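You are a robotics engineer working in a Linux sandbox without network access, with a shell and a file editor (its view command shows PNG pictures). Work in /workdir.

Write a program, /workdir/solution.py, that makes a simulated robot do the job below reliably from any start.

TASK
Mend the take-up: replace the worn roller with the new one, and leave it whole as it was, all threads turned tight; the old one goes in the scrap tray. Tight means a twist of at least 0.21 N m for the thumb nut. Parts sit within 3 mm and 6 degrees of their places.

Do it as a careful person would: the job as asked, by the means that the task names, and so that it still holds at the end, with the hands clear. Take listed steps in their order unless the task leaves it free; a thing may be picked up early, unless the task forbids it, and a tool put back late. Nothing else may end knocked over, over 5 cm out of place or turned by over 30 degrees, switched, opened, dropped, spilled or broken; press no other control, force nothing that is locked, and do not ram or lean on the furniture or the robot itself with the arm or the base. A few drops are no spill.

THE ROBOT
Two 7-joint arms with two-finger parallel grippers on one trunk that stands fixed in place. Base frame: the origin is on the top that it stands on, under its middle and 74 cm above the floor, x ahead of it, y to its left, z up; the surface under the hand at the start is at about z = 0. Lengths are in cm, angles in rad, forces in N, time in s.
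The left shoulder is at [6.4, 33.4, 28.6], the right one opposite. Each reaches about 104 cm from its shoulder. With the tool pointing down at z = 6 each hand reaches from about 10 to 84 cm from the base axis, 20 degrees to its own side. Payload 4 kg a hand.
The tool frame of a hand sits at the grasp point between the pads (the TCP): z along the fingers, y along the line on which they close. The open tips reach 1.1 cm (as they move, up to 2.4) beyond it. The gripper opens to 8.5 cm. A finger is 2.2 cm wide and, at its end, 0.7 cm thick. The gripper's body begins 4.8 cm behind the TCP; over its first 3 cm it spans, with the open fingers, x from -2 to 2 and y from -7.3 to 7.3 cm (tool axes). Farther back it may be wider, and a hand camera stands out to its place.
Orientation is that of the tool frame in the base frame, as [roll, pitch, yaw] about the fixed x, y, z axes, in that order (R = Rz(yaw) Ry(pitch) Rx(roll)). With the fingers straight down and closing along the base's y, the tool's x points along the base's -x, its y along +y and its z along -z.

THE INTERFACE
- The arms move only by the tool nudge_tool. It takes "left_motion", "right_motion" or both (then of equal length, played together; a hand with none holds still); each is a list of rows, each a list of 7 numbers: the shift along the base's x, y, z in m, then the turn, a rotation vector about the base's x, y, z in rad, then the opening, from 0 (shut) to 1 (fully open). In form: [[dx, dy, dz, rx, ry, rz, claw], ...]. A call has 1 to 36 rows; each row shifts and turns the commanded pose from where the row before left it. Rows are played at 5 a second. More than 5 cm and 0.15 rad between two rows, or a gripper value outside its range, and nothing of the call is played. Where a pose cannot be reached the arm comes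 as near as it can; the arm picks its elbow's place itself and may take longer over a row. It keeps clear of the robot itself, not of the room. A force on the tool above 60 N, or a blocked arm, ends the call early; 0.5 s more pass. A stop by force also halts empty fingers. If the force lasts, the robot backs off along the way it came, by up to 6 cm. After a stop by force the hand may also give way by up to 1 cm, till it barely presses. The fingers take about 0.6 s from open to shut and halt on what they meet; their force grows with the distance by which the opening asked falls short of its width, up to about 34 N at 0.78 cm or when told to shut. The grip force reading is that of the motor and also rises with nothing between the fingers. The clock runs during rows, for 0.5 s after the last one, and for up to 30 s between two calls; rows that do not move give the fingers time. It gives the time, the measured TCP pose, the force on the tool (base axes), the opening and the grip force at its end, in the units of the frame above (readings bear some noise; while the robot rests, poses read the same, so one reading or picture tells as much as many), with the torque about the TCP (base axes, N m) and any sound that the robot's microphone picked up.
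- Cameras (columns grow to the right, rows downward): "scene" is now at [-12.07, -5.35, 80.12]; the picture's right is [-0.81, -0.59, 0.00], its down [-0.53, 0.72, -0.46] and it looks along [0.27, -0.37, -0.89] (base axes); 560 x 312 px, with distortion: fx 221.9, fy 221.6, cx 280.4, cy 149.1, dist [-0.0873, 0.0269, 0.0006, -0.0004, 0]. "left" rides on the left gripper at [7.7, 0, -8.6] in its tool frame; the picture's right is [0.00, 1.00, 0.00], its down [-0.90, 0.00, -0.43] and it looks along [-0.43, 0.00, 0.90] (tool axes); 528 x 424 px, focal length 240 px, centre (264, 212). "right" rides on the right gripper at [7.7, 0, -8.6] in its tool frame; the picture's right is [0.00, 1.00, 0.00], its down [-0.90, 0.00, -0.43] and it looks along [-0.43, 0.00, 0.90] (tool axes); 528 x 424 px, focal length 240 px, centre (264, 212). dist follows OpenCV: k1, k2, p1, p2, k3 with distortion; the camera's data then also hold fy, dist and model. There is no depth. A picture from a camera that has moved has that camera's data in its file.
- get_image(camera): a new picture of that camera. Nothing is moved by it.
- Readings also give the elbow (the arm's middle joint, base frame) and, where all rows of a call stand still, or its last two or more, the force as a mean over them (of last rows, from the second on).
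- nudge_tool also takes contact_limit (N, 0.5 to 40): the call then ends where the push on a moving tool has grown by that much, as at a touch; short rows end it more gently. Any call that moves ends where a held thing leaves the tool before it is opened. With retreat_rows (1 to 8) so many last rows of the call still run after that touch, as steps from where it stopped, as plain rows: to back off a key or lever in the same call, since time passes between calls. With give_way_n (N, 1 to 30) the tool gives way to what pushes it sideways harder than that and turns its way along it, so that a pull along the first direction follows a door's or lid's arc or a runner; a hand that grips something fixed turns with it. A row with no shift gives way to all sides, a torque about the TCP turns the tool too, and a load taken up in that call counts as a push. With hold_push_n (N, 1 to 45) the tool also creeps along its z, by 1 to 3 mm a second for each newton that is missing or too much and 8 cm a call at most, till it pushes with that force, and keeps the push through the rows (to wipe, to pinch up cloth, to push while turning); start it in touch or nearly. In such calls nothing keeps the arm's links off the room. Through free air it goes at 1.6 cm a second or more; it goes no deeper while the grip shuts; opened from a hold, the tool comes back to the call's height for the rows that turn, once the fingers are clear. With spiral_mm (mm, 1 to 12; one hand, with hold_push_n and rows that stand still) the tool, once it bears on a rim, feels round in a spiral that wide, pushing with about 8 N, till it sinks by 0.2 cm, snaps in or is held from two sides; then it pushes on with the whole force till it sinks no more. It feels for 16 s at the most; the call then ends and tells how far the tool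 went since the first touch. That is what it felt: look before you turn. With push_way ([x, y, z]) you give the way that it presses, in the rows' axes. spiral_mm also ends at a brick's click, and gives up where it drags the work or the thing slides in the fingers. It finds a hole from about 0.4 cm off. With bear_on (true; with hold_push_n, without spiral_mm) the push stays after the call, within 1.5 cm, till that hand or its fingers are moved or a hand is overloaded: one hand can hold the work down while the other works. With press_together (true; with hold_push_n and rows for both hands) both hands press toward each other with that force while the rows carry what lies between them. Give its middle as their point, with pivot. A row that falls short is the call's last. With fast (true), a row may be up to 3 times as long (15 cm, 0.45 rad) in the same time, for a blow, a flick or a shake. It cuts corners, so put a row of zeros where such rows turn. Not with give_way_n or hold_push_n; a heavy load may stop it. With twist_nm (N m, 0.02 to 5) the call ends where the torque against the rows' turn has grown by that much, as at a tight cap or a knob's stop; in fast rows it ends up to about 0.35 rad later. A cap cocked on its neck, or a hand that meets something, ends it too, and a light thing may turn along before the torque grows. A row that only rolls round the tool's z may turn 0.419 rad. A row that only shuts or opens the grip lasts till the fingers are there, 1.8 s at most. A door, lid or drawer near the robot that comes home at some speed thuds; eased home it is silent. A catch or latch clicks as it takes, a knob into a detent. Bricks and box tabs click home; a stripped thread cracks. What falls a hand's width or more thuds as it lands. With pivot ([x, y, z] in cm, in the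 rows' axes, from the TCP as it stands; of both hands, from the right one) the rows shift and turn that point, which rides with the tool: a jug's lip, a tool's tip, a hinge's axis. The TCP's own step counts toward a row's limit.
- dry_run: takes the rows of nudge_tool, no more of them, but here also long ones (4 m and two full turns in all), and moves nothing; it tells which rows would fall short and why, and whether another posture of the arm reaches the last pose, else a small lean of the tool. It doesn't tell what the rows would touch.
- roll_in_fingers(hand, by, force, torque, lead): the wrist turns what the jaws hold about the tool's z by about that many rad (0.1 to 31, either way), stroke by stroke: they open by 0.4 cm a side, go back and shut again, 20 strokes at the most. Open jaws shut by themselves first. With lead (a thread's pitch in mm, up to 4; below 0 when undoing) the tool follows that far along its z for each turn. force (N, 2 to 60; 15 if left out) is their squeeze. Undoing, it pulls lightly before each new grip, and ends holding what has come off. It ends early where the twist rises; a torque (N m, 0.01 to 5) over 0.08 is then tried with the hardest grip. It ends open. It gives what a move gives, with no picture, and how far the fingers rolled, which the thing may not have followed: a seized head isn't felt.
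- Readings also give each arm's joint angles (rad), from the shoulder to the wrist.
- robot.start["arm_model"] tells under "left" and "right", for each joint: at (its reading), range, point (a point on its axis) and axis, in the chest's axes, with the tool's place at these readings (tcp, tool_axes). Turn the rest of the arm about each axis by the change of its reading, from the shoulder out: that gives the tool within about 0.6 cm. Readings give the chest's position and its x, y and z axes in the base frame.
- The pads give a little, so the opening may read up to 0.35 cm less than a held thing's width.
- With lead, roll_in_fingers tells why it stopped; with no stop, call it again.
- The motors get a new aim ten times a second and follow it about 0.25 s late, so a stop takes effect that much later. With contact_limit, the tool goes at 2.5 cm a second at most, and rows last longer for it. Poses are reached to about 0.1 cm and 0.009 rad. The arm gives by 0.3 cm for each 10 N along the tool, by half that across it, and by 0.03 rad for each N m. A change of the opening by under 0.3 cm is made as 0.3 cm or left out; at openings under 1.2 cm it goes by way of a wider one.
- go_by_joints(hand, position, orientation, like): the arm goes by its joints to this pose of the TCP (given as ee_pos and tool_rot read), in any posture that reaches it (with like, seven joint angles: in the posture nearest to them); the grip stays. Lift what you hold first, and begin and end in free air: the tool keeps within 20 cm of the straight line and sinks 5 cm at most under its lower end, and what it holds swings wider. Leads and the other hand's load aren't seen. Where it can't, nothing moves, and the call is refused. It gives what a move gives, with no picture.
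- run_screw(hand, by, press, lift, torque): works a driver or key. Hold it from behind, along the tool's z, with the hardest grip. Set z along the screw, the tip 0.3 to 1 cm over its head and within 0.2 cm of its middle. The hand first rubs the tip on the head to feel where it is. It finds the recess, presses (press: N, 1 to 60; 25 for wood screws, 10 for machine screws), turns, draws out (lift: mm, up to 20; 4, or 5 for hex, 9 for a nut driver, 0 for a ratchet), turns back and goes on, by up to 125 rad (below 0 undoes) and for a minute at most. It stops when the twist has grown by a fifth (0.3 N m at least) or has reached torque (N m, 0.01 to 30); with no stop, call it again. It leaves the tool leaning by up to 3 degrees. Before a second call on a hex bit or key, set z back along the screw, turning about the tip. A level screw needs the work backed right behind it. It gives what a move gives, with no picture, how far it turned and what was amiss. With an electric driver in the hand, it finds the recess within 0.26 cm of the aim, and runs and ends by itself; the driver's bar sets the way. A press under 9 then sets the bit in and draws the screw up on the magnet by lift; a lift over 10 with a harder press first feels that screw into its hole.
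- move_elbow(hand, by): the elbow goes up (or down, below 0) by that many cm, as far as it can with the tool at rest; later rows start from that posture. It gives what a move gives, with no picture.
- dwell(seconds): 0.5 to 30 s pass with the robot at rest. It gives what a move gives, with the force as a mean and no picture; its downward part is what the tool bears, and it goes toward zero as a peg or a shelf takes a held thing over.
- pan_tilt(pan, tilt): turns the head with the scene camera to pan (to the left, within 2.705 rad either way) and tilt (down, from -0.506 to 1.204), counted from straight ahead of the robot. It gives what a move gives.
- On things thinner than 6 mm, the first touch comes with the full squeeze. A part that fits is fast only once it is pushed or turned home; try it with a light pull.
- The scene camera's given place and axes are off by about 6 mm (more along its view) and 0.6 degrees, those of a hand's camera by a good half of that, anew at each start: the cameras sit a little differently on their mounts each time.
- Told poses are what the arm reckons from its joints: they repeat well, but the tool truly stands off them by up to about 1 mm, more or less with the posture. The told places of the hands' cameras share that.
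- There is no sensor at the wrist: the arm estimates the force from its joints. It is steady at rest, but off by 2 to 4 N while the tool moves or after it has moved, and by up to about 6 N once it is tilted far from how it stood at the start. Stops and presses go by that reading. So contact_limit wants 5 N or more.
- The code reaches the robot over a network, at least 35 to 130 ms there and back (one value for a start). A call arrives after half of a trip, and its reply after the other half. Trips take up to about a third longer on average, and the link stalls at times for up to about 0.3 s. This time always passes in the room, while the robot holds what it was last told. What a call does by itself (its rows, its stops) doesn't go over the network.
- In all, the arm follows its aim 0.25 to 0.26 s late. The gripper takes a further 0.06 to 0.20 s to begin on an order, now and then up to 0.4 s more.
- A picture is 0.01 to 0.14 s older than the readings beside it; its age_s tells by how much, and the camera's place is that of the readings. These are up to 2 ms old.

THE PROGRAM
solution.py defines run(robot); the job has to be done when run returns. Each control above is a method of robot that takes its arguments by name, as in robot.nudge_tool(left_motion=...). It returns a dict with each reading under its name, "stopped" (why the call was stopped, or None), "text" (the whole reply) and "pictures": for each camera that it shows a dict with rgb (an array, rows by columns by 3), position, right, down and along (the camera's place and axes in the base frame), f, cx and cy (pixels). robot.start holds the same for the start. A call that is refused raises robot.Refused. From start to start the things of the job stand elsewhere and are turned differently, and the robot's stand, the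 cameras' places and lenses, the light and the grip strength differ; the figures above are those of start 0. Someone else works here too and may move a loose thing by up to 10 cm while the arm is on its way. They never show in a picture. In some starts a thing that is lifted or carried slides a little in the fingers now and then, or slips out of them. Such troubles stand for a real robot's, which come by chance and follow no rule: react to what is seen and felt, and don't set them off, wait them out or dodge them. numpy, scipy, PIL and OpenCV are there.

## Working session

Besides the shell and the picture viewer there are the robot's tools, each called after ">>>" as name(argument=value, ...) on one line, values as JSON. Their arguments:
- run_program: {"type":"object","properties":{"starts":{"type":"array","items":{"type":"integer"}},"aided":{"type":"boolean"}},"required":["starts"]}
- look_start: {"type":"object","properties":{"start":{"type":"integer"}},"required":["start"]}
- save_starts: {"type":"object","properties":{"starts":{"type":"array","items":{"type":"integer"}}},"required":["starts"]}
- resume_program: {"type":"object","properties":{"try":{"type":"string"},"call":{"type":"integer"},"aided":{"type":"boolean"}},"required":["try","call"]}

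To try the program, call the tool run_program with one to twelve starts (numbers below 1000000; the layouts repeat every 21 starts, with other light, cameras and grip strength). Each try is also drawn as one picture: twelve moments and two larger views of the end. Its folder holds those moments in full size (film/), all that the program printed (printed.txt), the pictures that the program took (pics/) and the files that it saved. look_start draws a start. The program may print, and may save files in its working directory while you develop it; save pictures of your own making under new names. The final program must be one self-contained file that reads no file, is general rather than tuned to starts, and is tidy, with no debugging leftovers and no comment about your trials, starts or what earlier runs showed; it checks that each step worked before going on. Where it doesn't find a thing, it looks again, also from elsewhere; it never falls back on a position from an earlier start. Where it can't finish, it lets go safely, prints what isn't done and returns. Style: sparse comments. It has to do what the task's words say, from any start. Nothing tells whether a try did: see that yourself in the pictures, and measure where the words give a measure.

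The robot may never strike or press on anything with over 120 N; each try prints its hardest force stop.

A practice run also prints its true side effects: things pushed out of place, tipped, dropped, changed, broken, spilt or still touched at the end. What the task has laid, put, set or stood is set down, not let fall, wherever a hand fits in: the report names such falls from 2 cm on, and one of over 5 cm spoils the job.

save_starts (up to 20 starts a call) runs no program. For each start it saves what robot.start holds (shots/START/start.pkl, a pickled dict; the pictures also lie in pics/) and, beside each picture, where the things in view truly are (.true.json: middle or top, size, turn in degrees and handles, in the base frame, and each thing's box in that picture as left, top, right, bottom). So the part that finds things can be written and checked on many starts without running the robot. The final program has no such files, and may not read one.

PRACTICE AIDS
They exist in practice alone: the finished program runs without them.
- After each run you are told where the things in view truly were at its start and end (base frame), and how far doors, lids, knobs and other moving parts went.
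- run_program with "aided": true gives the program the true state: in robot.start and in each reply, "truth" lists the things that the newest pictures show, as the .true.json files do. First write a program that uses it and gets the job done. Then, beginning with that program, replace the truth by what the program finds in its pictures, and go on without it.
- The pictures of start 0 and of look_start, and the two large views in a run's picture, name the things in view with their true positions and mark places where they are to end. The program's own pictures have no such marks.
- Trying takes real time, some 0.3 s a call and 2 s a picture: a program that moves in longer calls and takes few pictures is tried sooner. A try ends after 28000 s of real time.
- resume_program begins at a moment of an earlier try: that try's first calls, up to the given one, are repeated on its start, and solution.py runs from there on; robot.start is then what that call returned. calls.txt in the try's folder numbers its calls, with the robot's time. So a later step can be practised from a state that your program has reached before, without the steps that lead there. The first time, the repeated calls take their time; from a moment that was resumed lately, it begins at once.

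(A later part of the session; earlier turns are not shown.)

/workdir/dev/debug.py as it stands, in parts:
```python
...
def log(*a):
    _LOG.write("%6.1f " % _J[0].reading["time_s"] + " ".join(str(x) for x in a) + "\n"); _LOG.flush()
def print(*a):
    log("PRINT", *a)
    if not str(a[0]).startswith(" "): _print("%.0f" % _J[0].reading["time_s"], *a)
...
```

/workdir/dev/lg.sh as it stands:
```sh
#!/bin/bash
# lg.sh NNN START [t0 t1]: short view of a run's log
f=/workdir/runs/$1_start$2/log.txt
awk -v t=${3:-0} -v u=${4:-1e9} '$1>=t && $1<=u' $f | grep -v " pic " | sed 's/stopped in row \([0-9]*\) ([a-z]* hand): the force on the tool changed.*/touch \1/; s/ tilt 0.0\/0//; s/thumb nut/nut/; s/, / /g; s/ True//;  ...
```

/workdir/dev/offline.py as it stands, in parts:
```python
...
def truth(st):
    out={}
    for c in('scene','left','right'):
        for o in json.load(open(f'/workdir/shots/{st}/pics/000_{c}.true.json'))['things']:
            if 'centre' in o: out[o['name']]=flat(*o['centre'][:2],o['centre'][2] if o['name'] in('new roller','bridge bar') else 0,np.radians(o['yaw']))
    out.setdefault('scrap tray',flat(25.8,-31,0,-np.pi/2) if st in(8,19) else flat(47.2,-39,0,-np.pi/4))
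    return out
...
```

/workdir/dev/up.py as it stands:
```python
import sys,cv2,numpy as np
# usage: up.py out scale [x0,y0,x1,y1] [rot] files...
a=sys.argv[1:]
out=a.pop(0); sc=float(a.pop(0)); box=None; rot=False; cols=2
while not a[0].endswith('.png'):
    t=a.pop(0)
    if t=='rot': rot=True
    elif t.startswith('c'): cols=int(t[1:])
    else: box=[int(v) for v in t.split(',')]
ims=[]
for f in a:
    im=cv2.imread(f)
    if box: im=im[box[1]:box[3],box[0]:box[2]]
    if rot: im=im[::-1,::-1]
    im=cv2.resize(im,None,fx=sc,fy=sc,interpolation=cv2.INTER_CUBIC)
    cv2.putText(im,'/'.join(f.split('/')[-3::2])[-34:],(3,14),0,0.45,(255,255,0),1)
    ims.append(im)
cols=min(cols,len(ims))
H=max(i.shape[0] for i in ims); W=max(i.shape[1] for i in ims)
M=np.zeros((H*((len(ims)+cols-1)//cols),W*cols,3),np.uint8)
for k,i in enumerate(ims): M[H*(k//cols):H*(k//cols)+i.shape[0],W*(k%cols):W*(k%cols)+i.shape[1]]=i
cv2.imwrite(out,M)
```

>>> run_program(starts=[2,3,5,6], aided=true)

```text
start 2: the program ran to its end; ended at 203 s after 66 calls; force stops 0; side effects: none; picture: runs/029_start2/film.png
truly, at the start (base frame, cm): take-up frame middle [14.4, -8.2, 6.5], turned -74.0 degrees; new roller middle [2.3, -46.4, 2.1], turned -102.0 degrees; steel roller middle [14.4, -8.2, 7.9], turned -74.0 degrees; bridge bar middle [14.4, -8.2, 10.7], turned -74.0 degrees; thumb nut middle [12.3, -1.0, 12.4], turned -74.0 degrees; thumb nut middle [16.5, -15.4, 12.4], turned -74.0 degrees; worn roller middle [14.4, -8.2, 3.7], turned -74.0 degrees; scrap tray top [25.8, -51.0, 0.4], turned -90.0 degrees; take-up leaflet middle [49.6, -18.9, 13.3], turned -84.0 degrees; scrap tray middle [25.8, -51.0, 1.4], turned -90.0 degrees
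truly, at the end (base frame, cm): take-up frame middle [14.4, -8.2, 6.5], turned -74.0 degrees; new roller middle [2.3, -46.4, 2.1], turned -102.0 degrees; steel roller middle [14.4, -8.2, 7.9], turned -74.0 degrees; bridge bar middle [14.4, -8.2, 10.7], turned -74.0 degrees; thumb nut middle [12.3, -1.0, 12.4], turned -74.0 degrees; thumb nut middle [19.8, -23.1, 1.6], turned -112.0 degrees; worn roller middle [14.4, -8.2, 3.7], turned -74.0 degrees; scrap tray top [25.8, -51.0, 0.4], turned -90.0 degrees; take-up leaflet middle [49.6, -18.9, 13.3], turned -84.0 degrees
190 Trying again: the first thumb nut was dropped for practice.
194 Stopped: no arm can take the first thumb nut where it has to go. Not done: take off the first thumb nut; take off the second thumb nut; take out the bridge bar; take out the steel roller; put the worn roller in the scrap tray; put in the new roller; put in the steel roller; put in the bridge bar.

start 3: the program ran to its end; ended at 192 s after 66 calls; force stops 0; side effects: none; picture: runs/029_start3/film.png
truly, at the start (base frame, cm): take-up frame middle [12.5, -17.0, 6.5], turned -17.0 degrees; new roller middle [25.0, -54.7, 2.1], turned -37.0 degrees; steel roller middle [12.5, -17.0, 7.9], turned -17.0 degrees; bridge bar middle [12.5, -17.0, 10.7], turned -17.0 degrees; thumb nut middle [5.3, -14.7, 12.4], turned -17.0 degrees; thumb nut middle [19.7, -19.2, 12.4], turned -17.0 degrees; worn roller middle [12.5, -17.0, 3.7], turned -17.0 degrees; scrap tray top [47.2, -39.0, 0.4], turned -45.0 degrees; take-up leaflet middle [48.5, -5.9, 13.3], turned -50.0 degrees; scrap tray middle [47.2, -39.0, 1.4], turned -45.0 degrees
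truly, at the end (base frame, cm): take-up frame middle [12.5, -17.0, 6.5], turned -17.0 degrees; new roller middle [25.0, -54.7, 2.1], turned -37.0 degrees; steel roller middle [12.5, -17.0, 7.9], turned -17.0 degrees; bridge bar middle [12.5, -17.0, 10.7], turned -17.0 degrees; thumb nut middle [5.4, -14.7, 12.4], turned -17.0 degrees; thumb nut middle [25.4, -19.4, 1.1], turned 87.0 degrees; worn roller middle [12.5, -17.0, 3.7], turned -17.0 degrees; scrap tray top [47.2, -39.0, 0.4], turned -45.0 degrees; take-up leaflet middle [48.5, -5.9, 13.3], turned -50.0 degrees
179 Trying again: the first thumb nut was dropped for practice.
183 Stopped: no arm can take the first thumb nut where it has to go. Not done: take off the first thumb nut; take off the second thumb nut; take out the bridge bar; take out the steel roller; put the worn roller in the scrap tray; put in the new roller; put in the steel roller; put in the bridge bar.

start 5: the program ran to its end; ended at 234 s after 102 calls; force stops 0; side effects: none; picture: runs/029_start5/film.png
truly, at the start (base frame, cm): take-up frame middle [14.5, -19.7, 6.5], turned -65.0 degrees; new roller middle [31.3, -46.5, 2.1], turned -20.0 degrees; steel roller middle [14.5, -19.7, 7.9], turned -65.0 degrees; bridge bar middle [14.5, -19.7, 10.7], turned -65.0 degrees; thumb nut middle [11.4, -12.9, 12.4], turned -65.0 degrees; thumb nut middle [17.6, -26.5, 12.4], turned -65.0 degrees; worn roller middle [14.5, -19.7, 3.7], turned -65.0 degrees; scrap tray top [47.2, -39.0, 0.4], turned -45.0 degrees; take-up leaflet middle [48.0, -5.5, 13.3], turned -39.0 degrees; scrap tray middle [47.2, -39.0, 1.4], turned -45.0 degrees
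truly, at the end (base frame, cm): take-up frame middle [14.5, -19.7, 6.5], turned -65.0 degrees; new roller middle [31.3, -46.5, 2.1], turned -20.0 degrees; steel roller middle [14.5, -19.7, 7.9], turned -65.0 degrees; bridge bar middle [14.5, -19.7, 10.7], turned -65.0 degrees; thumb nut middle [11.4, -12.9, 12.4], turned -65.0 degrees; thumb nut middle [30.8, -35.3, 1.1], turned 162.0 degrees; worn roller middle [14.5, -19.7, 3.7], turned -65.0 degrees; scrap tray top [47.2, -39.0, 0.4], turned -45.0 degrees; take-up leaflet middle [48.0, -5.5, 13.3], turned -39.0 degrees; scrap tray middle [47.2, -39.0, 1.4], turned -45.0 degrees
220 Trying again: the first thumb nut was dropped for practice.
225 Stopped: no arm can take the first thumb nut where it has to go. Not done: take off the first thumb nut; take off the second thumb nut; take out the bridge bar; take out the steel roller; put the worn roller in the scrap tray; put in the new roller; put in the steel roller; put in the bridge bar.

start 6: the program ran to its end; ended at 863 s after 476 calls; force stops 0; side effects: wj roller worn was dropped, not set down; wj roller steel was dropped, not set down; wj bridge was dropped, not set down; wj roller new was dropped, not set down; picture: runs/029_start6/film.png
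truly, at the start (base frame, cm): take-up frame middle [12.8, -19.1, 6.5], turned -56.0 degrees; new roller middle [20.9, -42.7, 2.1], turned -65.0 degrees; steel roller middle [12.8, -19.1, 7.9], turned -56.0 degrees; bridge bar middle [12.8, -19.1, 10.7], turned -56.0 degrees; thumb nut middle [8.6, -12.9, 12.4], turned -56.0 degrees; thumb nut middle [17.0, -25.3, 12.4], turned -56.0 degrees; worn roller middle [12.8, -19.1, 3.7], turned -56.0 degrees; scrap tray top [47.2, -39.0, 0.4], turned -45.0 degrees; take-up leaflet middle [51.6, -18.4, 13.3], turned -48.0 degrees; scrap tray middle [47.2, -39.0, 1.4], turned -45.0 degrees
truly, at the end (base frame, cm): take-up frame middle [12.8, -19.1, 6.5], turned -56.0 degrees; new roller middle [12.8, -19.2, 3.7], turned -56.0 degrees; steel roller middle [12.8, -19.2, 7.9], turned 124.0 degrees; bridge bar middle [12.8, -19.2, 10.7], turned -56.0 degrees; thumb nut middle [-2.1, -18.0, 1.1], turned 168.0 degrees; thumb nut middle [26.0, -32.1, 1.1], turned -115.0 degrees; worn roller middle [47.7, -39.0, 2.5], turned 135.0 degrees; scrap tray top [47.2, -39.0, 0.4], turned -45.0 degrees; take-up leaflet middle [52.2, -18.2, 13.3], turned -50.0 degrees
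380 Trying again: the bridge bar was dropped for practice.
451 Trying again: the steel roller was dropped for practice.
465 Trying again: the steel roller is not where it was.
497 Trying again: the worn roller was dropped for practice.
536 Trying again: the worn roller was dropped for practice.
626 Trying again: the new roller was dropped for practice.
654 Trying again: the new roller was dropped for practice.
723 Trying again: the steel roller was dropped for practice.
782 Trying again: the bridge bar was dropped for practice.
802 Trying again: the bridge bar was dropped for practice.
816 Trying again: the bridge bar is not where it was.
856 The take-up is mended.
```

```bash
cd /workdir; for s in 2 3 5; do dev/lg.sh 029 $s 170 | grep -v "track take-up L" | tail -n 7 | cut -c1-150; done; dev/lg.sh 029 6 | grep "DROP\|spot\|TROUBLE\|False\|dry\|leaflet\|calibr\|PLAN"| cut -c1-150; python3 dev/up.py /tmp/m.png 1 c3 $(for s in 2 3 5; do ls runs/029_start$s/pics/*.png | tail -1; done)
```

```text
 190.4 DROP first nut go 14 at [21.9 -24.0 3.6]
 190.4 TROUBLE call 58 the first nut was dropped for practice
 190.4 PRINT Trying again: the first nut was dropped for practice.
 194.2  track first nut False L0.00 at [16.7 -15.4 13.3] err [-3.09 7.67 11.7] yaw -6.2 tilt 0.0/90 rel [-7.5 0.0 13.3]
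 194.2  spot first nut L0.76 at [19.9 -23.0 1.3] err [0.05 0.07 -0.25] yaw -0.0 tilt 89.6/90 ASKEW 
 194.2 TROUBLE call 62 no arm can take the first nut where it has to go
 194.2 PRINT Stopped: no arm can take the first nut where it has to go. Not done: take off the first thumb nut; take off the second thumb nut; take ou
 179.4 DROP first nut go 3 at [23.6 -21.4 17.4]
 179.4 TROUBLE call 58 the first nut was dropped for practice
 179.4 PRINT Trying again: the first nut was dropped for practice.
 183.3  track first nut False L0.00 at [19.6 -19.0 13.3] err [-5.81 0.38 12.2] yaw -14.3 tilt 0.0/180 rel [-7.5 0.0 13.3]
 183.3  spot first nut L0.82 at [25.5 -19.3 2.0] err [0.05 0.08 0.95] yaw -1.1 tilt 177.2/180 ASKEW 
 183.3 TROUBLE call 62 no arm can take the first nut where it has to go
 183.3 PRINT Stopped: no arm can take the first nut where it has to go. Not done: take off the first thumb nut; take off the second thumb nut; take ou
 220.4 DROP first nut go 12 at [28.0 -20.1 9.6]
 220.4 TROUBLE call 94 the first nut was dropped for practice
 220.4 PRINT Trying again: the first nut was dropped for practice.
 224.7  track first nut False L0.00 at [17.7 -26.5 13.3] err [6.28 -13.6 0.9] yaw -0.2 rel [-7.5 0.0 13.3]
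 224.7  spot first nut L0.83 at [30.9 -35.2 1.4] err [0.1 0.12 0.26] yaw 0.3 tilt 178.7/180 ASKEW 
 224.7 TROUBLE call 98 no arm can take the first nut where it has to go
 224.7 PRINT Stopped: no arm can take the first nut where it has to go. Not done: take off the first thumb nut; take off the second thumb nut; take ou
   0.0  spot leaflet L0.97 at [51.8 -18.2 0.0] err [0.23 0.21 0.0] yaw 0.5  
   0.0  spot take-up L0.78 at [11.6 -17.9 0.0] err [-1.17 1.19 0.0] yaw 0.4  
   0.0  spot scrap tray L0.86 at [45.6 -37.5 0.0] err [-1.56 1.54 0.0] yaw 1.9  
   0.0  spot new roller L0.87 at [21.0 -42.8 2.1] err [0.13 -0.07 0.01] yaw 0.7  
  38.5  spot take-up L0.77 at [12.6 -18.8 0.0] err [-0.23 0.26 0.0] yaw -0.0  
  43.5  spot take-up L0.87 at [12.4 -19.3 0.0] err [-0.36 -0.16 0.0] yaw -0.0  
  48.5  spot take-up L0.86 at [12.8 -19.5 0.0] err [0.03 -0.43 0.0] yaw -0.2  
  53.4  spot take-up L0.79 at [13.2 -19.3 0.0] err [0.38 -0.21 0.0] yaw -0.1  
  53.4  track leaflet L0.92 at [52.0 -18.1 0.0] err [0.44 0.28 0.0] yaw 0.3 
  53.4 calibrated [-0.23 0.03 0.51] [-0.05 -0.07 -0.28] at [12.8 -19.1 0.0] err [0.05 -0.03 0.0] yaw 0.2
 351.9 PLAN call 151 bridge bar left tilt 0.0 to [18.0 -2.0 0.6] None
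 379.7 DROP bridge bar go 18 at [22.0 -12.1 16.3]
 379.7 TROUBLE call 166 the bridge bar was dropped for practice
 383.5  track bridge bar False L0.00 at [12.9 -19.1 10.7] err [-10.35 -4.11 9.1] yaw -85.8 tilt 0.0/6 rel [0.0 0.0 10.7]
 383.5  spot bridge bar L0.87 at [23.3 -15.0 0.6] err [0.06 0.0 -1.0] yaw -0.2 tilt 0.0/6  
 383.5 PLAN call 170 bridge bar left tilt 0.0 to [20.0 -2.0 0.6] None
 420.3 PLAN call 194 steel roller left tilt 0.0 to [26.0 -16.0 2.1] None
 451.2 DROP steel roller go 23 at [26.0 -16.0 15.3]
 451.2 TROUBLE call 208 the steel roller was dropped for practice
 455.1  spot steel roller L0.64 at [12.9 -19.1 7.9] err [-13.13 -3.21 5.8] yaw 1.2  take-up
 455.1 PLAN call 212 steel roller left tilt 0.0 to [26.0 -16.0 2.1] None
 463.4  track steel roller False L0.36 at [12.9 -19.1 7.9] err [-13.1 -3.23 5.8] yaw 1.3 rel [0.0 0.0 7.9]
 464.9 TROUBLE call 218 the steel roller is not where it was
 465.9  track steel roller False L0.38 at [12.9 -19.1 7.9] err [-13.11 -3.23 5.8] yaw 1.2 rel [0.0 0.0 7.9]
 465.9  spot steel roller L0.84 at [26.1 -15.9 2.1] err [0.12 -0.03 0.01] yaw -0.8  
 465.9 PLAN call 220 worn roller left tilt 0.0 to [24.0 6.0 2.1] None
 497.1 DROP worn roller go 9 at [17.4 -9.1 18.3]
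 497.1 TROUBLE call 234 the worn roller was dropped for practice
 500.9  track worn roller False L0.00 at [12.9 -19.1 3.7] err [-3.85 -8.73 1.6] yaw -5.8 rel [0.0 0.0 3.7]
 500.9  spot worn roller L0.84 at [16.8 -10.4 2.1] err [0.05 0.05 0.01] yaw -0.1  
 500.9 PLAN call 238 worn roller right tilt 24.0 to [45.9 -36.6 2.5] scrap tray
 536.5 DROP worn roller slide 5 at [16.7 -10.3 6.6]
 536.5 TROUBLE call 253 the worn roller was dropped for practice
 540.5  track worn roller False L0.00 at [12.9 -19.1 3.7] err [-4.25 -8.73 1.6] yaw -5.8 rel [0.0 0.0 3.7]
 540.5  spot worn roller L0.88 at [17.1 -10.4 2.1] err [0.0 0.0 0.01] yaw -0.2  
 540.5 PLAN call 257 worn roller right tilt 24.0 to [45.9 -36.6 2.5] scrap tray
 580.7  track scrap tray False L0.41 at [45.9 -36.6 0.0] err [-1.32 2.37 0.0] yaw -3.1 
 580.7  spot scrap tray L0.86 at [49.1 -40.9 0.0] err [1.88 -1.87 0.0] yaw -0.1  
 584.1  track scrap tray False L0.34 at [49.1 -40.9 0.0] err [1.88 -1.87 0.0] yaw -0.1 
 584.1  spot scrap tray L0.89 at [47.6 -39.0 0.0] err [0.35 -0.04 0.0] yaw 0.1  
 596.8 PLAN call 289 new roller left tilt 14.0 to [12.9 -19.1 3.7] take-up
 625.5 DROP new roller go 26 at [19.2 -10.6 19.1]
 625.5 TROUBLE call 305 the new roller was dropped for practice
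 629.3  track new roller False L0.00 at [12.9 -19.1 3.7] err [-1.25 -14.43 0.8] yaw 7.2 tilt 0.0/90 rel [0.0 0.0 3.7]
 629.3  spot new roller L0.80 at [14.0 -4.6 2.6] err [-0.13 0.11 -0.29] yaw -0.1 tilt 9.0/90 ASKEW 
 629.3 PLAN call 309 new roller left tilt 1.0 to [24.0 6.0 2.1] None
 654.4 DROP new roller go 5 at [20.7 -4.4 13.7]
 654.4 TROUBLE call 325 the new roller was dropped for practice
 658.2  track new roller False L0.00 at [12.9 -19.1 3.7] err [-8.55 -17.83 0.6] yaw -83.8 tilt 0.0/82 rel [0.0 0.0 3.7]
 658.2  spot new roller L0.81 at [21.5 -1.3 3.0] err [0.09 0.03 -0.11] yaw -0.6 tilt 8.7/82 ASKEW 
 658.2 PLAN call 329 new roller left tilt 9.0 to [12.9 -19.1 3.7] take-up
 703.6 PLAN call 354 steel roller left tilt 0.0 to [12.9 -19.1 7.9] take-up
 722.9 DROP steel roller go 12 at [12.8 -19.1 16.5]
 722.9 TROUBLE call 368 the steel roller was dropped for practice
 726.8  track steel roller False L0.45 at [12.9 -19.1 7.9] err [-14.73 -3.24 5.8] yaw 9.2 tilt 0.0/180 rel [0.0 0.0 7.9]
 726.8  spot steel roller L0.88 at [27.7 -15.9 2.1] err [0.13 0.02 0.01] yaw -0.1 tilt 0.0/180  
 726.8 PLAN call 372 steel roller left tilt 0.0 to [12.9 -19.1 7.9] take-up
 763.5 PLAN call 397 bridge bar left tilt 0.0 to [12.9 -19.1 10.7] take-up
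 781.5 DROP bridge bar go 2 at [20.0 -2.0 16.4]
 781.5 TROUBLE call 411 the bridge bar was dropped for practice
 785.3  spot bridge bar L0.94 at [20.0 -2.5 0.6] err [0.1 0.02 0.0] yaw -0.2  
 785.3 PLAN call 415 bridge bar left tilt 0.0 to [12.9 -19.1 10.7] take-up
 802.3 DROP bridge bar go 3 at [20.0 -2.5 18.3]
 802.3 TROUBLE call 429 the bridge bar was dropped for practice
 806.1  spot bridge bar L0.94 at [20.1 -2.5 0.6] err [0.1 0.03 -0.0] yaw 0.1  
 806.1 PLAN call 433 bridge bar left tilt 0.0 to [12.9 -19.1 10.7] take-up
 814.2  track bridge bar False L0.00 at [20.1 -2.4 0.6] err [-4.92 -8.31 0.0] yaw -1.9 
 815.9 TROUBLE call 442 the bridge bar is not where it was
 817.0  track bridge bar False L0.00 at [12.9 -19.1 10.7] err [-12.14 -25.01 10.1] yaw -58.8 rel [0.0 0.0 10.7]
 817.0  spot bridge bar L0.93 at [25.1 5.9 0.6] err [0.06 -0.02 -0.0] yaw -0.0  
 817.0 PLAN call 444 bridge bar left tilt 0.0 to [12.9 -19.1 10.7] take-up
```

View /tmp/m.png

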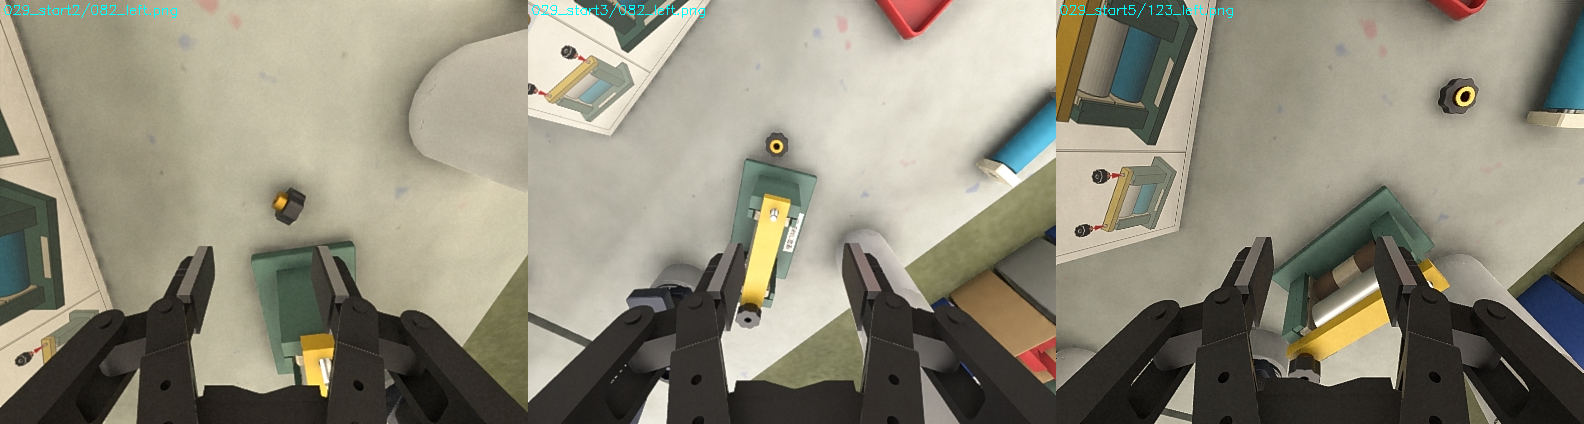

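```bash
cd /workdir && cat > dev/moved.py <<'EOF'
import json,sys,numpy as np
# moved.py run name...: when things moved
L=[l.split() for l in open(f'/workdir/runs/{sys.argv[1]}/log.txt') if ' pic ' in l]; last={}
for l,t in zip(L,open(f'/workdir/runs/{sys.argv[1]}/truth.jsonl')):
    for o in json.loads(t)['truth']:
        if 'centre' in o and any(n in o['name'] for n in sys.argv[2:]):
            v=o['centre']+[o['yaw']]; k=o['name']
            if k in last and np.abs(np.array(v)-last[k][1])[:3].max()>0.15: print(k,last[k],'->',l[0],v)
            last[k]=(l[0],v)
EOF
python3 dev/moved.py 029_start6 leaflet tray frame; dev/lg.sh 029 6 540 600; cat > dev/pic.py <<'EOF'
import sys,glob,os,subprocess
# pic.py run t...: montage of the pictures taken at these times
run=sys.argv[1]
f=sorted(glob.glob(f'/workdir/runs/{run}/pics/*.png'),key=lambda p:int(os.path.basename(p).split('_')[0]))
L=[l.split() for l in open(f'/workdir/runs/{run}/log.txt') if ' pic ' in l]; f=f[len(f)-len(L):]
sel=[min(zip(f,L),key=lambda x:abs(float(x[1][0])-float(t)))[0] if t[0].isdigit() else f'/workdir/runs/{run}/pics/000_{t}.png' for t in sys.argv[2:]]
subprocess.run(['python3','/workdir/dev/up.py','/tmp/m.png','1','c3']+sel)
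EOF
python3 dev/pic.py 029_start6 right 580.7 584.1
```

```text
take-up leaflet ('366.6', [51.6, -18.4, 13.3, -48.0]) -> 383.5 [52.2, -18.2, 13.3, -50.0]
 540.5  track worn roller False L0.00 at [12.9 -19.1 3.7] err [-4.25 -8.73 1.6] yaw -5.8 rel [0.0 0.0 3.7]
 540.5  spot worn roller L0.88 at [17.1 -10.4 2.1] err [0.0 0.0 0.01] yaw -0.2  
 540.5 PLAN call 257 worn roller right tilt 24.0 to [45.9 -36.6 2.5] scrap tray
 555.4  track worn roller L0.87 at [16.9 -10.4 2.1] err [-0.19 0.0 0.01] yaw -0.1 
 560.4  track worn roller L0.86 at [16.9 -10.4 2.1] err [-0.2 0.0 0.01] yaw -0.2 
 568.8  lift 3.76 36.9
 580.7  track worn roller L0.73 at [45.9 -36.7 7.0] err [-0.14 0.06 -0.13] yaw 0.0 tilt 0.1/0 rel [0.07 0.03 1.84]
 580.7  track scrap tray False L0.41 at [45.9 -36.6 0.0] err [-1.32 2.37 0.0] yaw -3.1 
 580.7  spot scrap tray L0.86 at [49.1 -40.9 0.0] err [1.88 -1.87 0.0] yaw -0.1  
 584.1  track worn roller L0.77 at [49.1 -40.9 7.1] err [-0.14 0.0 -0.1] yaw -0.2 tilt 0.2/0 rel [0.06 0.04 1.81]
 584.1  track scrap tray False L0.34 at [49.1 -40.9 0.0] err [1.88 -1.87 0.0] yaw -0.1 
 584.1  spot scrap tray L0.89 at [47.6 -39.0 0.0] err [0.35 -0.04 0.0] yaw 0.1  
 587.5  track worn roller L0.74 at [47.6 -39.0 7.1] err [-0.14 0.07 -0.09] yaw 0.3 tilt 0.5/0 rel [0.05 0.02 1.84]
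 587.5  track scrap tray L0.90 at [47.5 -39.0 0.0] err [0.3 0.02 0.0] yaw 0.1 
 590.0 call 285 touch 10
 592.9  lower [0.02 -0.02 -0.13] [-2.5 -0.5 -2.0]
 596.8  track scrap tray L0.92 at [47.5 -39.0 0.0] err [0.29 0.0 0.0] yaw 0.2 
 596.8  track worn roller L0.70 at [47.5 -39.0 2.3] err [-0.18 -0.01 -0.15] yaw 0.3 tilt 0.3/0 rel [-0.03 -0.01 2.35]
 596.8 STEP 6 put in the new roller call 289
 596.8 PLAN call 289 new roller left tilt 14.0 to [12.9 -19.1 3.7] take-up
```

View /tmp/m.png

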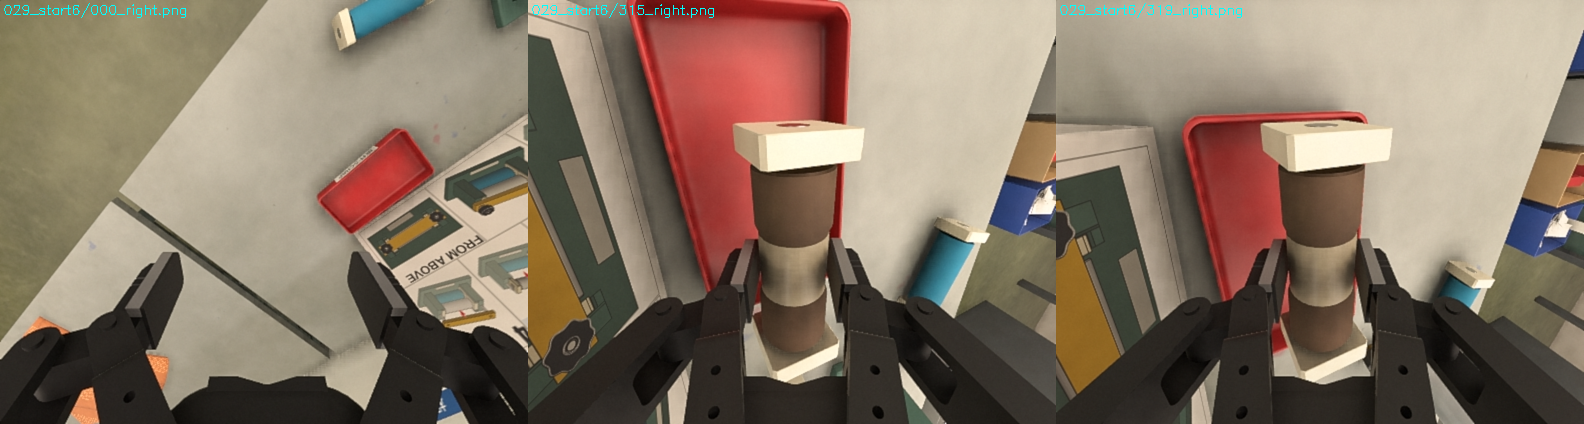

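```bash
cd /workdir; wc -l src/*.py; cat src/a_geometry.py src/b_models.py
```

```text
  194 src/a_geometry.py
  186 src/b_models.py
  256 src/c_vision.py
  260 src/d_arm.py
  307 src/e_cell.py
  426 src/f_job.py
 1629 total
"""Mend the take-up: swap its worn roller for the new one. Lengths are in cm."""
import contextlib
import copy
import functools
import itertools

import cv2
import numpy as np
from scipy.spatial import ConvexHull
from scipy.spatial.transform import Rotation

UP = np.array([0.0, 0.0, 1.0])


class Trouble(Exception):
    """A step did not work out."""


class Setback(Trouble):
    """A try at a step did not work out, and another one may."""


# ---------------------------------------------------------------- poses and solids

def pose(at=(0, 0, 0), turn=(0, 0, 0)):
    """One pose, or one for each row of `turn`."""
    R = Rotation.from_rotvec(np.array(turn, float)).as_matrix()
    T = np.zeros((*R.shape[:-2], 4, 4))
    T[..., :3, :3], T[..., :3, 3], T[..., 3, 3] = R, at, 1
    return T


def flat(x, y, z=0.0, yaw=0.0):
    return pose((x, y, z), (0, 0, yaw))


def inv(T):
    return np.linalg.inv(T)


def carry(T, points):
    """Points moved by one pose, or by each of a stack of poses."""
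    return points @ T[..., :3, :3].swapaxes(-1, -2) + (T[:3, 3] if T.ndim == 2 else T[:, None, :3, 3])


def heading(T):
    return np.arctan2(T[1, 0], T[0, 0])


def rotvec(R):
    return Rotation.from_matrix(R[..., :3, :3]).as_rotvec()


def wrap(angle, period=2 * np.pi):
    return (angle + period / 2) % period - period / 2


def unit(v):
    return v / np.maximum(np.linalg.norm(v, axis=-1, keepdims=True), 1e-9)


def gap(A, B):
    return np.linalg.norm(A[:3, 3] - B[:3, 3])


def raised(T, by):
    return pose(UP * by) @ T


class Solid:
    """A convex piece: its corners, face planes and edges."""

    def __init__(self, corners, colour=None, drawn=True):
        self.corners, self.colour, self.drawn = np.array(corners, float), colour, drawn
        self.middle = self.corners.mean(0)
        self.radius = np.linalg.norm(self.corners - self.middle, axis=1).max()
        hull = ConvexHull(self.corners)
        self.planes = np.unique(hull.equations.round(5) + 0.0, axis=0)
        self.edges = []
        for i, j in itertools.product(range(len(hull.simplices) if drawn else 0), range(3)):
            k = hull.neighbors[i, j]
            n, m = hull.equations[i, :3], hull.equations[k, :3]
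            if i < k and n @ m < 0.9999:
                a, b = self.corners[np.delete(hull.simplices[i], j)]
                self.edges.append((a, b, n, m))


def corners(x, y, z):
    return np.array(list(itertools.product(x, y, z)), float)


def box(x, y, z, colour=None, drawn=True):
    return Solid(corners(x, y, z), colour, drawn)


def ring(radius, count=24):
    a = np.arange(count) * 2 * np.pi / count
    return np.stack([np.cos(a), np.sin(a)], 1) * np.reshape(radius, (-1, 1))


def rod(axis, span, radius, colour=None, at=(0, 0, 0), drawn=True, sides=24):
    ends = [np.insert(ring(radius, sides), axis, s, axis=1) for s in span]
    return Solid(np.vstack(ends) + at, colour, drawn)


def limb(a, b, radius):
    ball = radius * unit(np.delete(corners(*[(-1, 0, 1)] * 3), 13, axis=0))
    return Solid(np.vstack([a + ball, b + ball]), drawn=False)


def loop(points, normal):
    """Edges of a closed outline that is drawn on a face."""
    return [(a, b, normal, normal) for a, b in zip(points, np.roll(points, -1, 0))]


def circle(x, y, z, radius, side=1):
    return loop(np.insert(ring(radius, 16), 2, 0, axis=1) + (x, y, z), UP * side)


def rim(points, z, side):
    """Edges of a level outline, counterclockwise, between a top or bottom face and its walls."""
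    return [(a, b, n, unit(np.cross(b - a, UP))) for a, b, n, _ in loop(np.insert(points, 2, z, axis=1), UP * side)]


def rounded(x, y, radius):
    arcs = ring(radius, 24)[1::2]
    return arcs + np.sign(arcs) * (x - radius, y - radius)


def facing(rows, eye):
    """Which edge points face an eye at this place, or at each of these places."""
    a, b = (eye @ n.T > (rows[:, :3] * n).sum(1) for n in (rows[:, 6:9], rows[:, 9:12]))
    return np.where(rows[:, 12] > 0, a | b, a != b)


class Shape:
    """Solids, with points along their edges for matching to pictures."""

    def __init__(self, solids, outlines=(), spacing=0.25):
        self.solids, self.outlines = solids, list(outlines)
        self.colours = np.array([s.colour or "" for s in solids])
        self.corners = np.vstack([s.corners for s in solids])
        self.low, self.high = self.corners.min(0), self.corners.max(0)
        rows = []
        for a, b, n, m in [e for s in solids for e in s.edges] + self.outlines:
            count = int(np.ceil(np.linalg.norm(b - a) / spacing))
            crease = not 0.8 < n @ m < 0.99999
            for t in (np.arange(count) + 0.5) / count:
                rows.append(np.r_[a + t * (b - a), unit(b - a), n, m, crease])
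        self.rows = np.array(rows).reshape(-1, 13)
        self.sparse = np.random.default_rng(0).permutation(self.rows)[:240]

    def depth(self, eye, points, shrink=0.0):
        """Where the sight lines to the points first meet each solid (1 is at the point)."""
        first, sight = np.full((len(self.solids), len(points)), np.inf), points - eye
        lines = unit(sight)
        for row, s in zip(first, self.solids):
            to_middle = s.middle - eye
            near = np.flatnonzero(to_middle @ to_middle - (lines @ to_middle) ** 2 < (s.radius + 0.1) ** 2)
            start = s.planes[:, :3] @ eye + s.planes[:, 3] + shrink
            slope = sight[near] @ s.planes[:, :3].T
            t = -start / np.where(np.abs(slope) < 1e-9, 1e-9, slope)
            enter = np.where(slope < -1e-9, t, 0).max(1)
            hit = enter < np.where(slope >= -1e-9, t, np.inf).min(1)
            row[near[hit]] = enter[hit]
        return first

    def distance(self, points, within):
        """A lower bound of each point's distance, close where it is under `within`."""
        d = np.linalg.norm(np.maximum(np.maximum(self.low - points, points - self.high), 0), axis=-1)
        near = d < within
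        if near.any():
            p = points[near]
            exact = np.min([(p @ s.planes[:, :3].T + s.planes[:, 3]).max(-1) for s in self.solids], 0)
            d[near] = np.where(d[near] > 0, np.maximum(d[near], exact), exact)
        return d


def distances(points, members, within=2.0):
    """How far each point is from the nearest of these (shape, pose) pairs."""
    return np.min([shape.distance(carry(inv(T), points), within) for shape, T in members], 0)


def heights(points, members):
    """The same, with the bench top counted in."""
    return np.minimum(points[..., 2], distances(points, members))


def joined(members):
    """One shape out of several, each at its pose."""
    solids = [Solid(carry(T, s.corners), s.colour, s.drawn) for shape, T in members for s in shape.solids]
    outlines = [(carry(T, a), carry(T, b), T[:3, :3] @ n, T[:3, :3] @ m)
                for shape, T in members for a, b, n, m in shape.outlines]
    return Shape(solids, outlines)


# ---------------------------------------------------------------- what things look like

STUD_X, STUD_TOP, POST_TOP, PITCH, THREAD = 7.5, 12.9, 10.1, 0.15, 0.9


def frame_shape():
    solids = [box((-10, 10), (-5.47, 5.47), (0, 1.57), "green")]
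    for s in (-1, 1):
        post = [corners((s * 6.6, s * 8.4), (-3, 3), (1.57, 9.1)),
                corners((s * 6.83, s * 8.4), (-3, 3), (POST_TOP,))]
        solids += [Solid(np.vstack(post), "green"),
                   rod(2, (POST_TOP, STUD_TOP - 0.05), 0.37, None, (s * STUD_X, 0, 0))]
        for t in (-1, 1):
            lip = [corners((s * 5.55, s * 6.6), (t * 2.15, t * 3), (1.57, 8.8)),
                   corners((s * 5.55, s * 6.6), (t * 2.45, t * 3), (9.75,))]
            solids.append(Solid(np.vstack(lip), "green"))
    return Shape(solids)


def roller_shape(colour):
    solids = [Solid(np.vstack([corners((s * 5.33, s * 6.55), (-2.11, 2.11), (-1.91, 1.91)),
                               corners((s * 5.33, s * 6.55), (-1.91, 1.91), (-2.11, 2.11))]), "cream")
              for s in (-1, 1)]
    if colour == "brown":
        solids += [rod(0, (s * 1.73, s * 4.95), 1.9, colour) for s in (-1, 1)]
        solids.append(rod(0, (-1.73, 1.73), 1.8, "cream"))
    else:
        solids.append(rod(0, (-4.95, 4.95), 1.9, colour))
    return Shape(solids)


def bar_shape():
    holes = [e for s in (-1, 1) for t in (-1, 1) for e in circle(s * STUD_X, 0, t * 0.6, 0.5, t)]
    return Shape([box((-9, 9), (-1.49, 1.49), (-0.6, 0.6), "yellow")], holes)


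def nut_shape():
    star = ring(1.57 - 0.09 * np.cos(np.arange(48) * np.pi / 3), 48)
    outlines = rim(star, 1.1, 1) + rim(star, -0.28, -1) + circle(0, 0, 1.1, 0.45) + circle(0, 0, -1.1, 0.45, -1)
    return Shape([rod(2, (-0.28, 1.1), 1.5, "dark", drawn=False), rod(2, (-1.1, -0.28), 0.8, "yellow")],
                 outlines, spacing=0.15)


def tray_shape():
    foot, top = corners((-8.75, 8.75), (-4.75, 4.75), (0,)), corners((-9.25, 9.25), (-5.25, 5.25), (2.8,))
    walls = [np.vstack([foot[side], top[side]]) for side in ([0, 1], [2, 3], [0, 2], [1, 3])]
    solids = [Solid(np.vstack([w, w - 0.4 * np.sign(w) * (1, 1, 0)]), "red", drawn=False) for w in walls]
    return Shape(solids + [box((-8.7, 8.7), (-4.7, 4.7), (0, 0.4), "red", drawn=False)],
                 rim(rounded(9.25, 5.25, 1), 2.8, 1) + rim(rounded(8.75, 4.75, 1), 0, -1))


def leaflet_shape():
    """A card that leans on its strut, with the three boldest of its figures."""
    card = pose((0, -9.65, 0), (np.radians(63.1), 0, 0))
    sheet = carry(card, corners((-21, 21), (0, 29.7), (0,)))
    figures = [((-18.5, -11.5), (16.5, 21.5)), ((-8.5, 3.5), (3, 10)), ((6, 19.3), (3, 10.5))]
    solids = [Solid(carry(card, corners(x, y, (0, 0.02))), "ink", drawn=False) for x, y in figures]
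    solids += [Solid(carry(card, corners((8.5, 17), (5.3, 8), (0, 0.04))), "yellow", drawn=False),
               Solid(np.vstack([sheet, corners((-21, 21), (9.65,), (0,))]), drawn=False)]
    return Shape(solids, loop(sheet[[0, 2, 3, 1]], card[:3, 2]), spacing=1.0)


def mast_shape():
    return Shape([rod(2, (0, 9), 5.2, at=(-1, 0, 0), drawn=False, sides=12),
                  box((-13, 8.4), (-3.2, 3.2), (8.8, 12.8), drawn=False),
                  limb(np.array([-1.5, 0, 12.6]), np.array([-15.5, 0, 73]), 2.6)])


def tip_reach(width):
    """How far the finger tips stand beyond the TCP at this opening."""
    return 1.1 + 5.3 * (np.sqrt(1 - (width / 11.43 - 0.085) ** 2) - 0.752)


@functools.lru_cache(None)
def gripper_shape(width):
    w, tip = width / 2, tip_reach(width)
    palm = [corners((-1.6, 1.6), (-3.3, 3.3), (-5.2,)), np.insert(ring(3.9, 12), 2, -8.0, axis=1)]
    solids = [Solid(np.vstack(palm), drawn=False)]
    for s in (-1, 1):
        link = [(w + 0.1, tip - 3.9), (w + 1.3, tip - 3.0), (w + 3.2, tip - 4.3), (6.3, -8), (0.6, -8)]
        solids += [box((-1.15, 1.15), (s * w, s * (w + 1.2)), (tip - 3.9, tip), drawn=False),
                   Solid([(x, s * y, z) for x in (-1.95, 1.95) for y, z in link], drawn=False)]
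    return Shape(solids)


def hand_balls(width):
    """The hand, its camera and the wrist as balls: x, y, z, radius in the tool frame."""
    w, tip = width / 2, tip_reach(width)
    balls = [(0, 0, -9, 4.0), (0, 0, -13, 4.5), (0, 0, -18, 4.6), (0, 0, -24, 4.8), (0, 0, -31, 5.5),
             (7.6, 0, -9.8, 1.7), (-4.2, 0, -8.8, 1.6), (-4.2, 0, -11, 1.6)]
    for s in (-1, 1):
        balls += [(x, s * (w + 0.4), tip - back, 0.4 + 0.1 * (back > 1))
                  for x in (-0.7, 0.7) for back in (0.4, 1.5, 2.6)]
        balls += [(0, s * (w + 1.7), tip - 4.9, 1.7), (-0.7, s * 5.3, -7, 1.9), (0.7, s * 5.3, -7, 1.9)]
    return np.array(balls)


DOWN = np.diag([1.0, -1.0, -1.0])


def tool_pose(at, yaw, pitch=0.0):
    """Fingers down and the camera toward yaw; pitch lifts the camera's side."""
    T = flat(*at, yaw)
    T[:3, :3] = T[:3, :3] @ DOWN
    return T @ pose(turn=(0, pitch, 0))


def grasps(yaws, leans, pitches, backs, height=0.0):
    """Tool poses in a part's frame (angles in degrees), and how far back each is from the best one."""
    options = list(itertools.product(np.radians(yaws), np.radians(leans), np.radians(pitches), backs))
    poses = [pose(UP * height, (lean, 0, 0)) @ tool_pose((0, 0, 0), yaw, pitch) @ pose(-back * UP)
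             for yaw, lean, pitch, back in options]
    return np.array(poses), np.array([back - backs[0] for *_, back in options])


class Thing:
    """A thing on the bench. Its pose T is in the base frame, or in its holder's if it has one."""

    def __init__(self, name, shape, period=np.pi):
        self.name, self.shape, self.period = name, shape, period
        self.rest = pose(-shape.low * UP)
        self.size = np.linalg.norm((shape.high - shape.low)[:2])
        self.T = self.holder = None

    @property
    def where(self):
        return self.T if self.holder is None else self.holder.where @ self.T

    @property
    def known(self):
        return self.T is not None and (not isinstance(self.holder, Thing) or self.holder.known)

    @property
    def askew(self):
        return self.holder is None and not np.allclose(self.T, self.resting(self.T))

    def put(self, where, holder=None):
        self.T, self.holder = where if holder is None else inv(holder.where) @ where, holder

    def resting(self, T):
        """The nearest pose in which it lies flat on the bench."""
        return flat(*T[:2, 3], 0, heading(T)) @ self.rest


class Part(Thing):
    """A part of the take-up. Its middle is at the entry height when it meets the frame from above.

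    It comes to rest there at its slot and is fast at its seat. It looks the same after each of its rolls.
    """

    tumbled = pose(turn=np.radians([(0, 0, 0)] * 3 + [(45, 0, 0), (90, 0, 0), (180, 0, 0), (0, 90, 0)]))

    def __init__(self, name, shape, width, holds, seat, entry, rolls=1, **options):
        super().__init__(name, shape, **options)
        self.width, (self.grasps, self.grasp_costs), self.seat, self.entry = width, holds, seat, entry
        self.rolls = pose(turn=corners(np.arange(rolls) * 2 * np.pi / rolls, (0,), (0,)))
        counts = np.ceil((shape.high - shape.low) / 2.5).astype(int) + 1
        self.bulk = corners(*[np.linspace(*span) for span in zip(shape.low, shape.high, counts)])
        self.outline = self.bulk[self.bulk[:, 2] == shape.low[2]] * (1, 1, 0)
        self.looseness = 0.8 / np.sqrt((shape.high ** 2).sum() - shape.high ** 2)
        self.stops, self.booked, self.slot = [self.rest], None, seat

    def upright(self, T):
        return max(T @ self.rolls, key=lambda same: same[2, 2])


def roller(name, colour, height):
    holds = grasps((0, 180), (0, -12, 12, -24, 24), (0, -8, 8, -16, 16, -25, 25, -35, 35, -45, 45), (1.3, 1.7))
    return Part(name, roller_shape(colour), 3.75, holds, flat(0, 0, height), POST_TOP + 2.1, rolls=4)


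def bridge_bar():
    holds = grasps((0, 180), (0,), (0, -12, 12, -24, 24), (2.0, 2.3, 2.6))
    return Part("bridge bar", bar_shape(), 3.0, holds, flat(0, 0, POST_TOP + 0.6), STUD_TOP + 0.6, rolls=2)


def thumb_nut(name, end):
    pitches = [s * p for p in (0, 20, 35, 45, 55, 90, 125, 135, 145, 180) for s in (-1, 1)][1:-1]
    holds = grasps(range(0, 360, 30), (0,), pitches, (1.4, 1.8, 2.2, 2.6), height=0.35)
    seat = flat(end * STUD_X, 0, POST_TOP + 2.3)
    nut = Part(name, nut_shape(), 3.15, holds, seat, STUD_TOP + 1.1, period=np.pi / 4)
    nut.slot = raised(seat, THREAD)
    nut.stops += [pose(1.55 * UP, (np.pi / 2, 0, 0))]
    return nut
```

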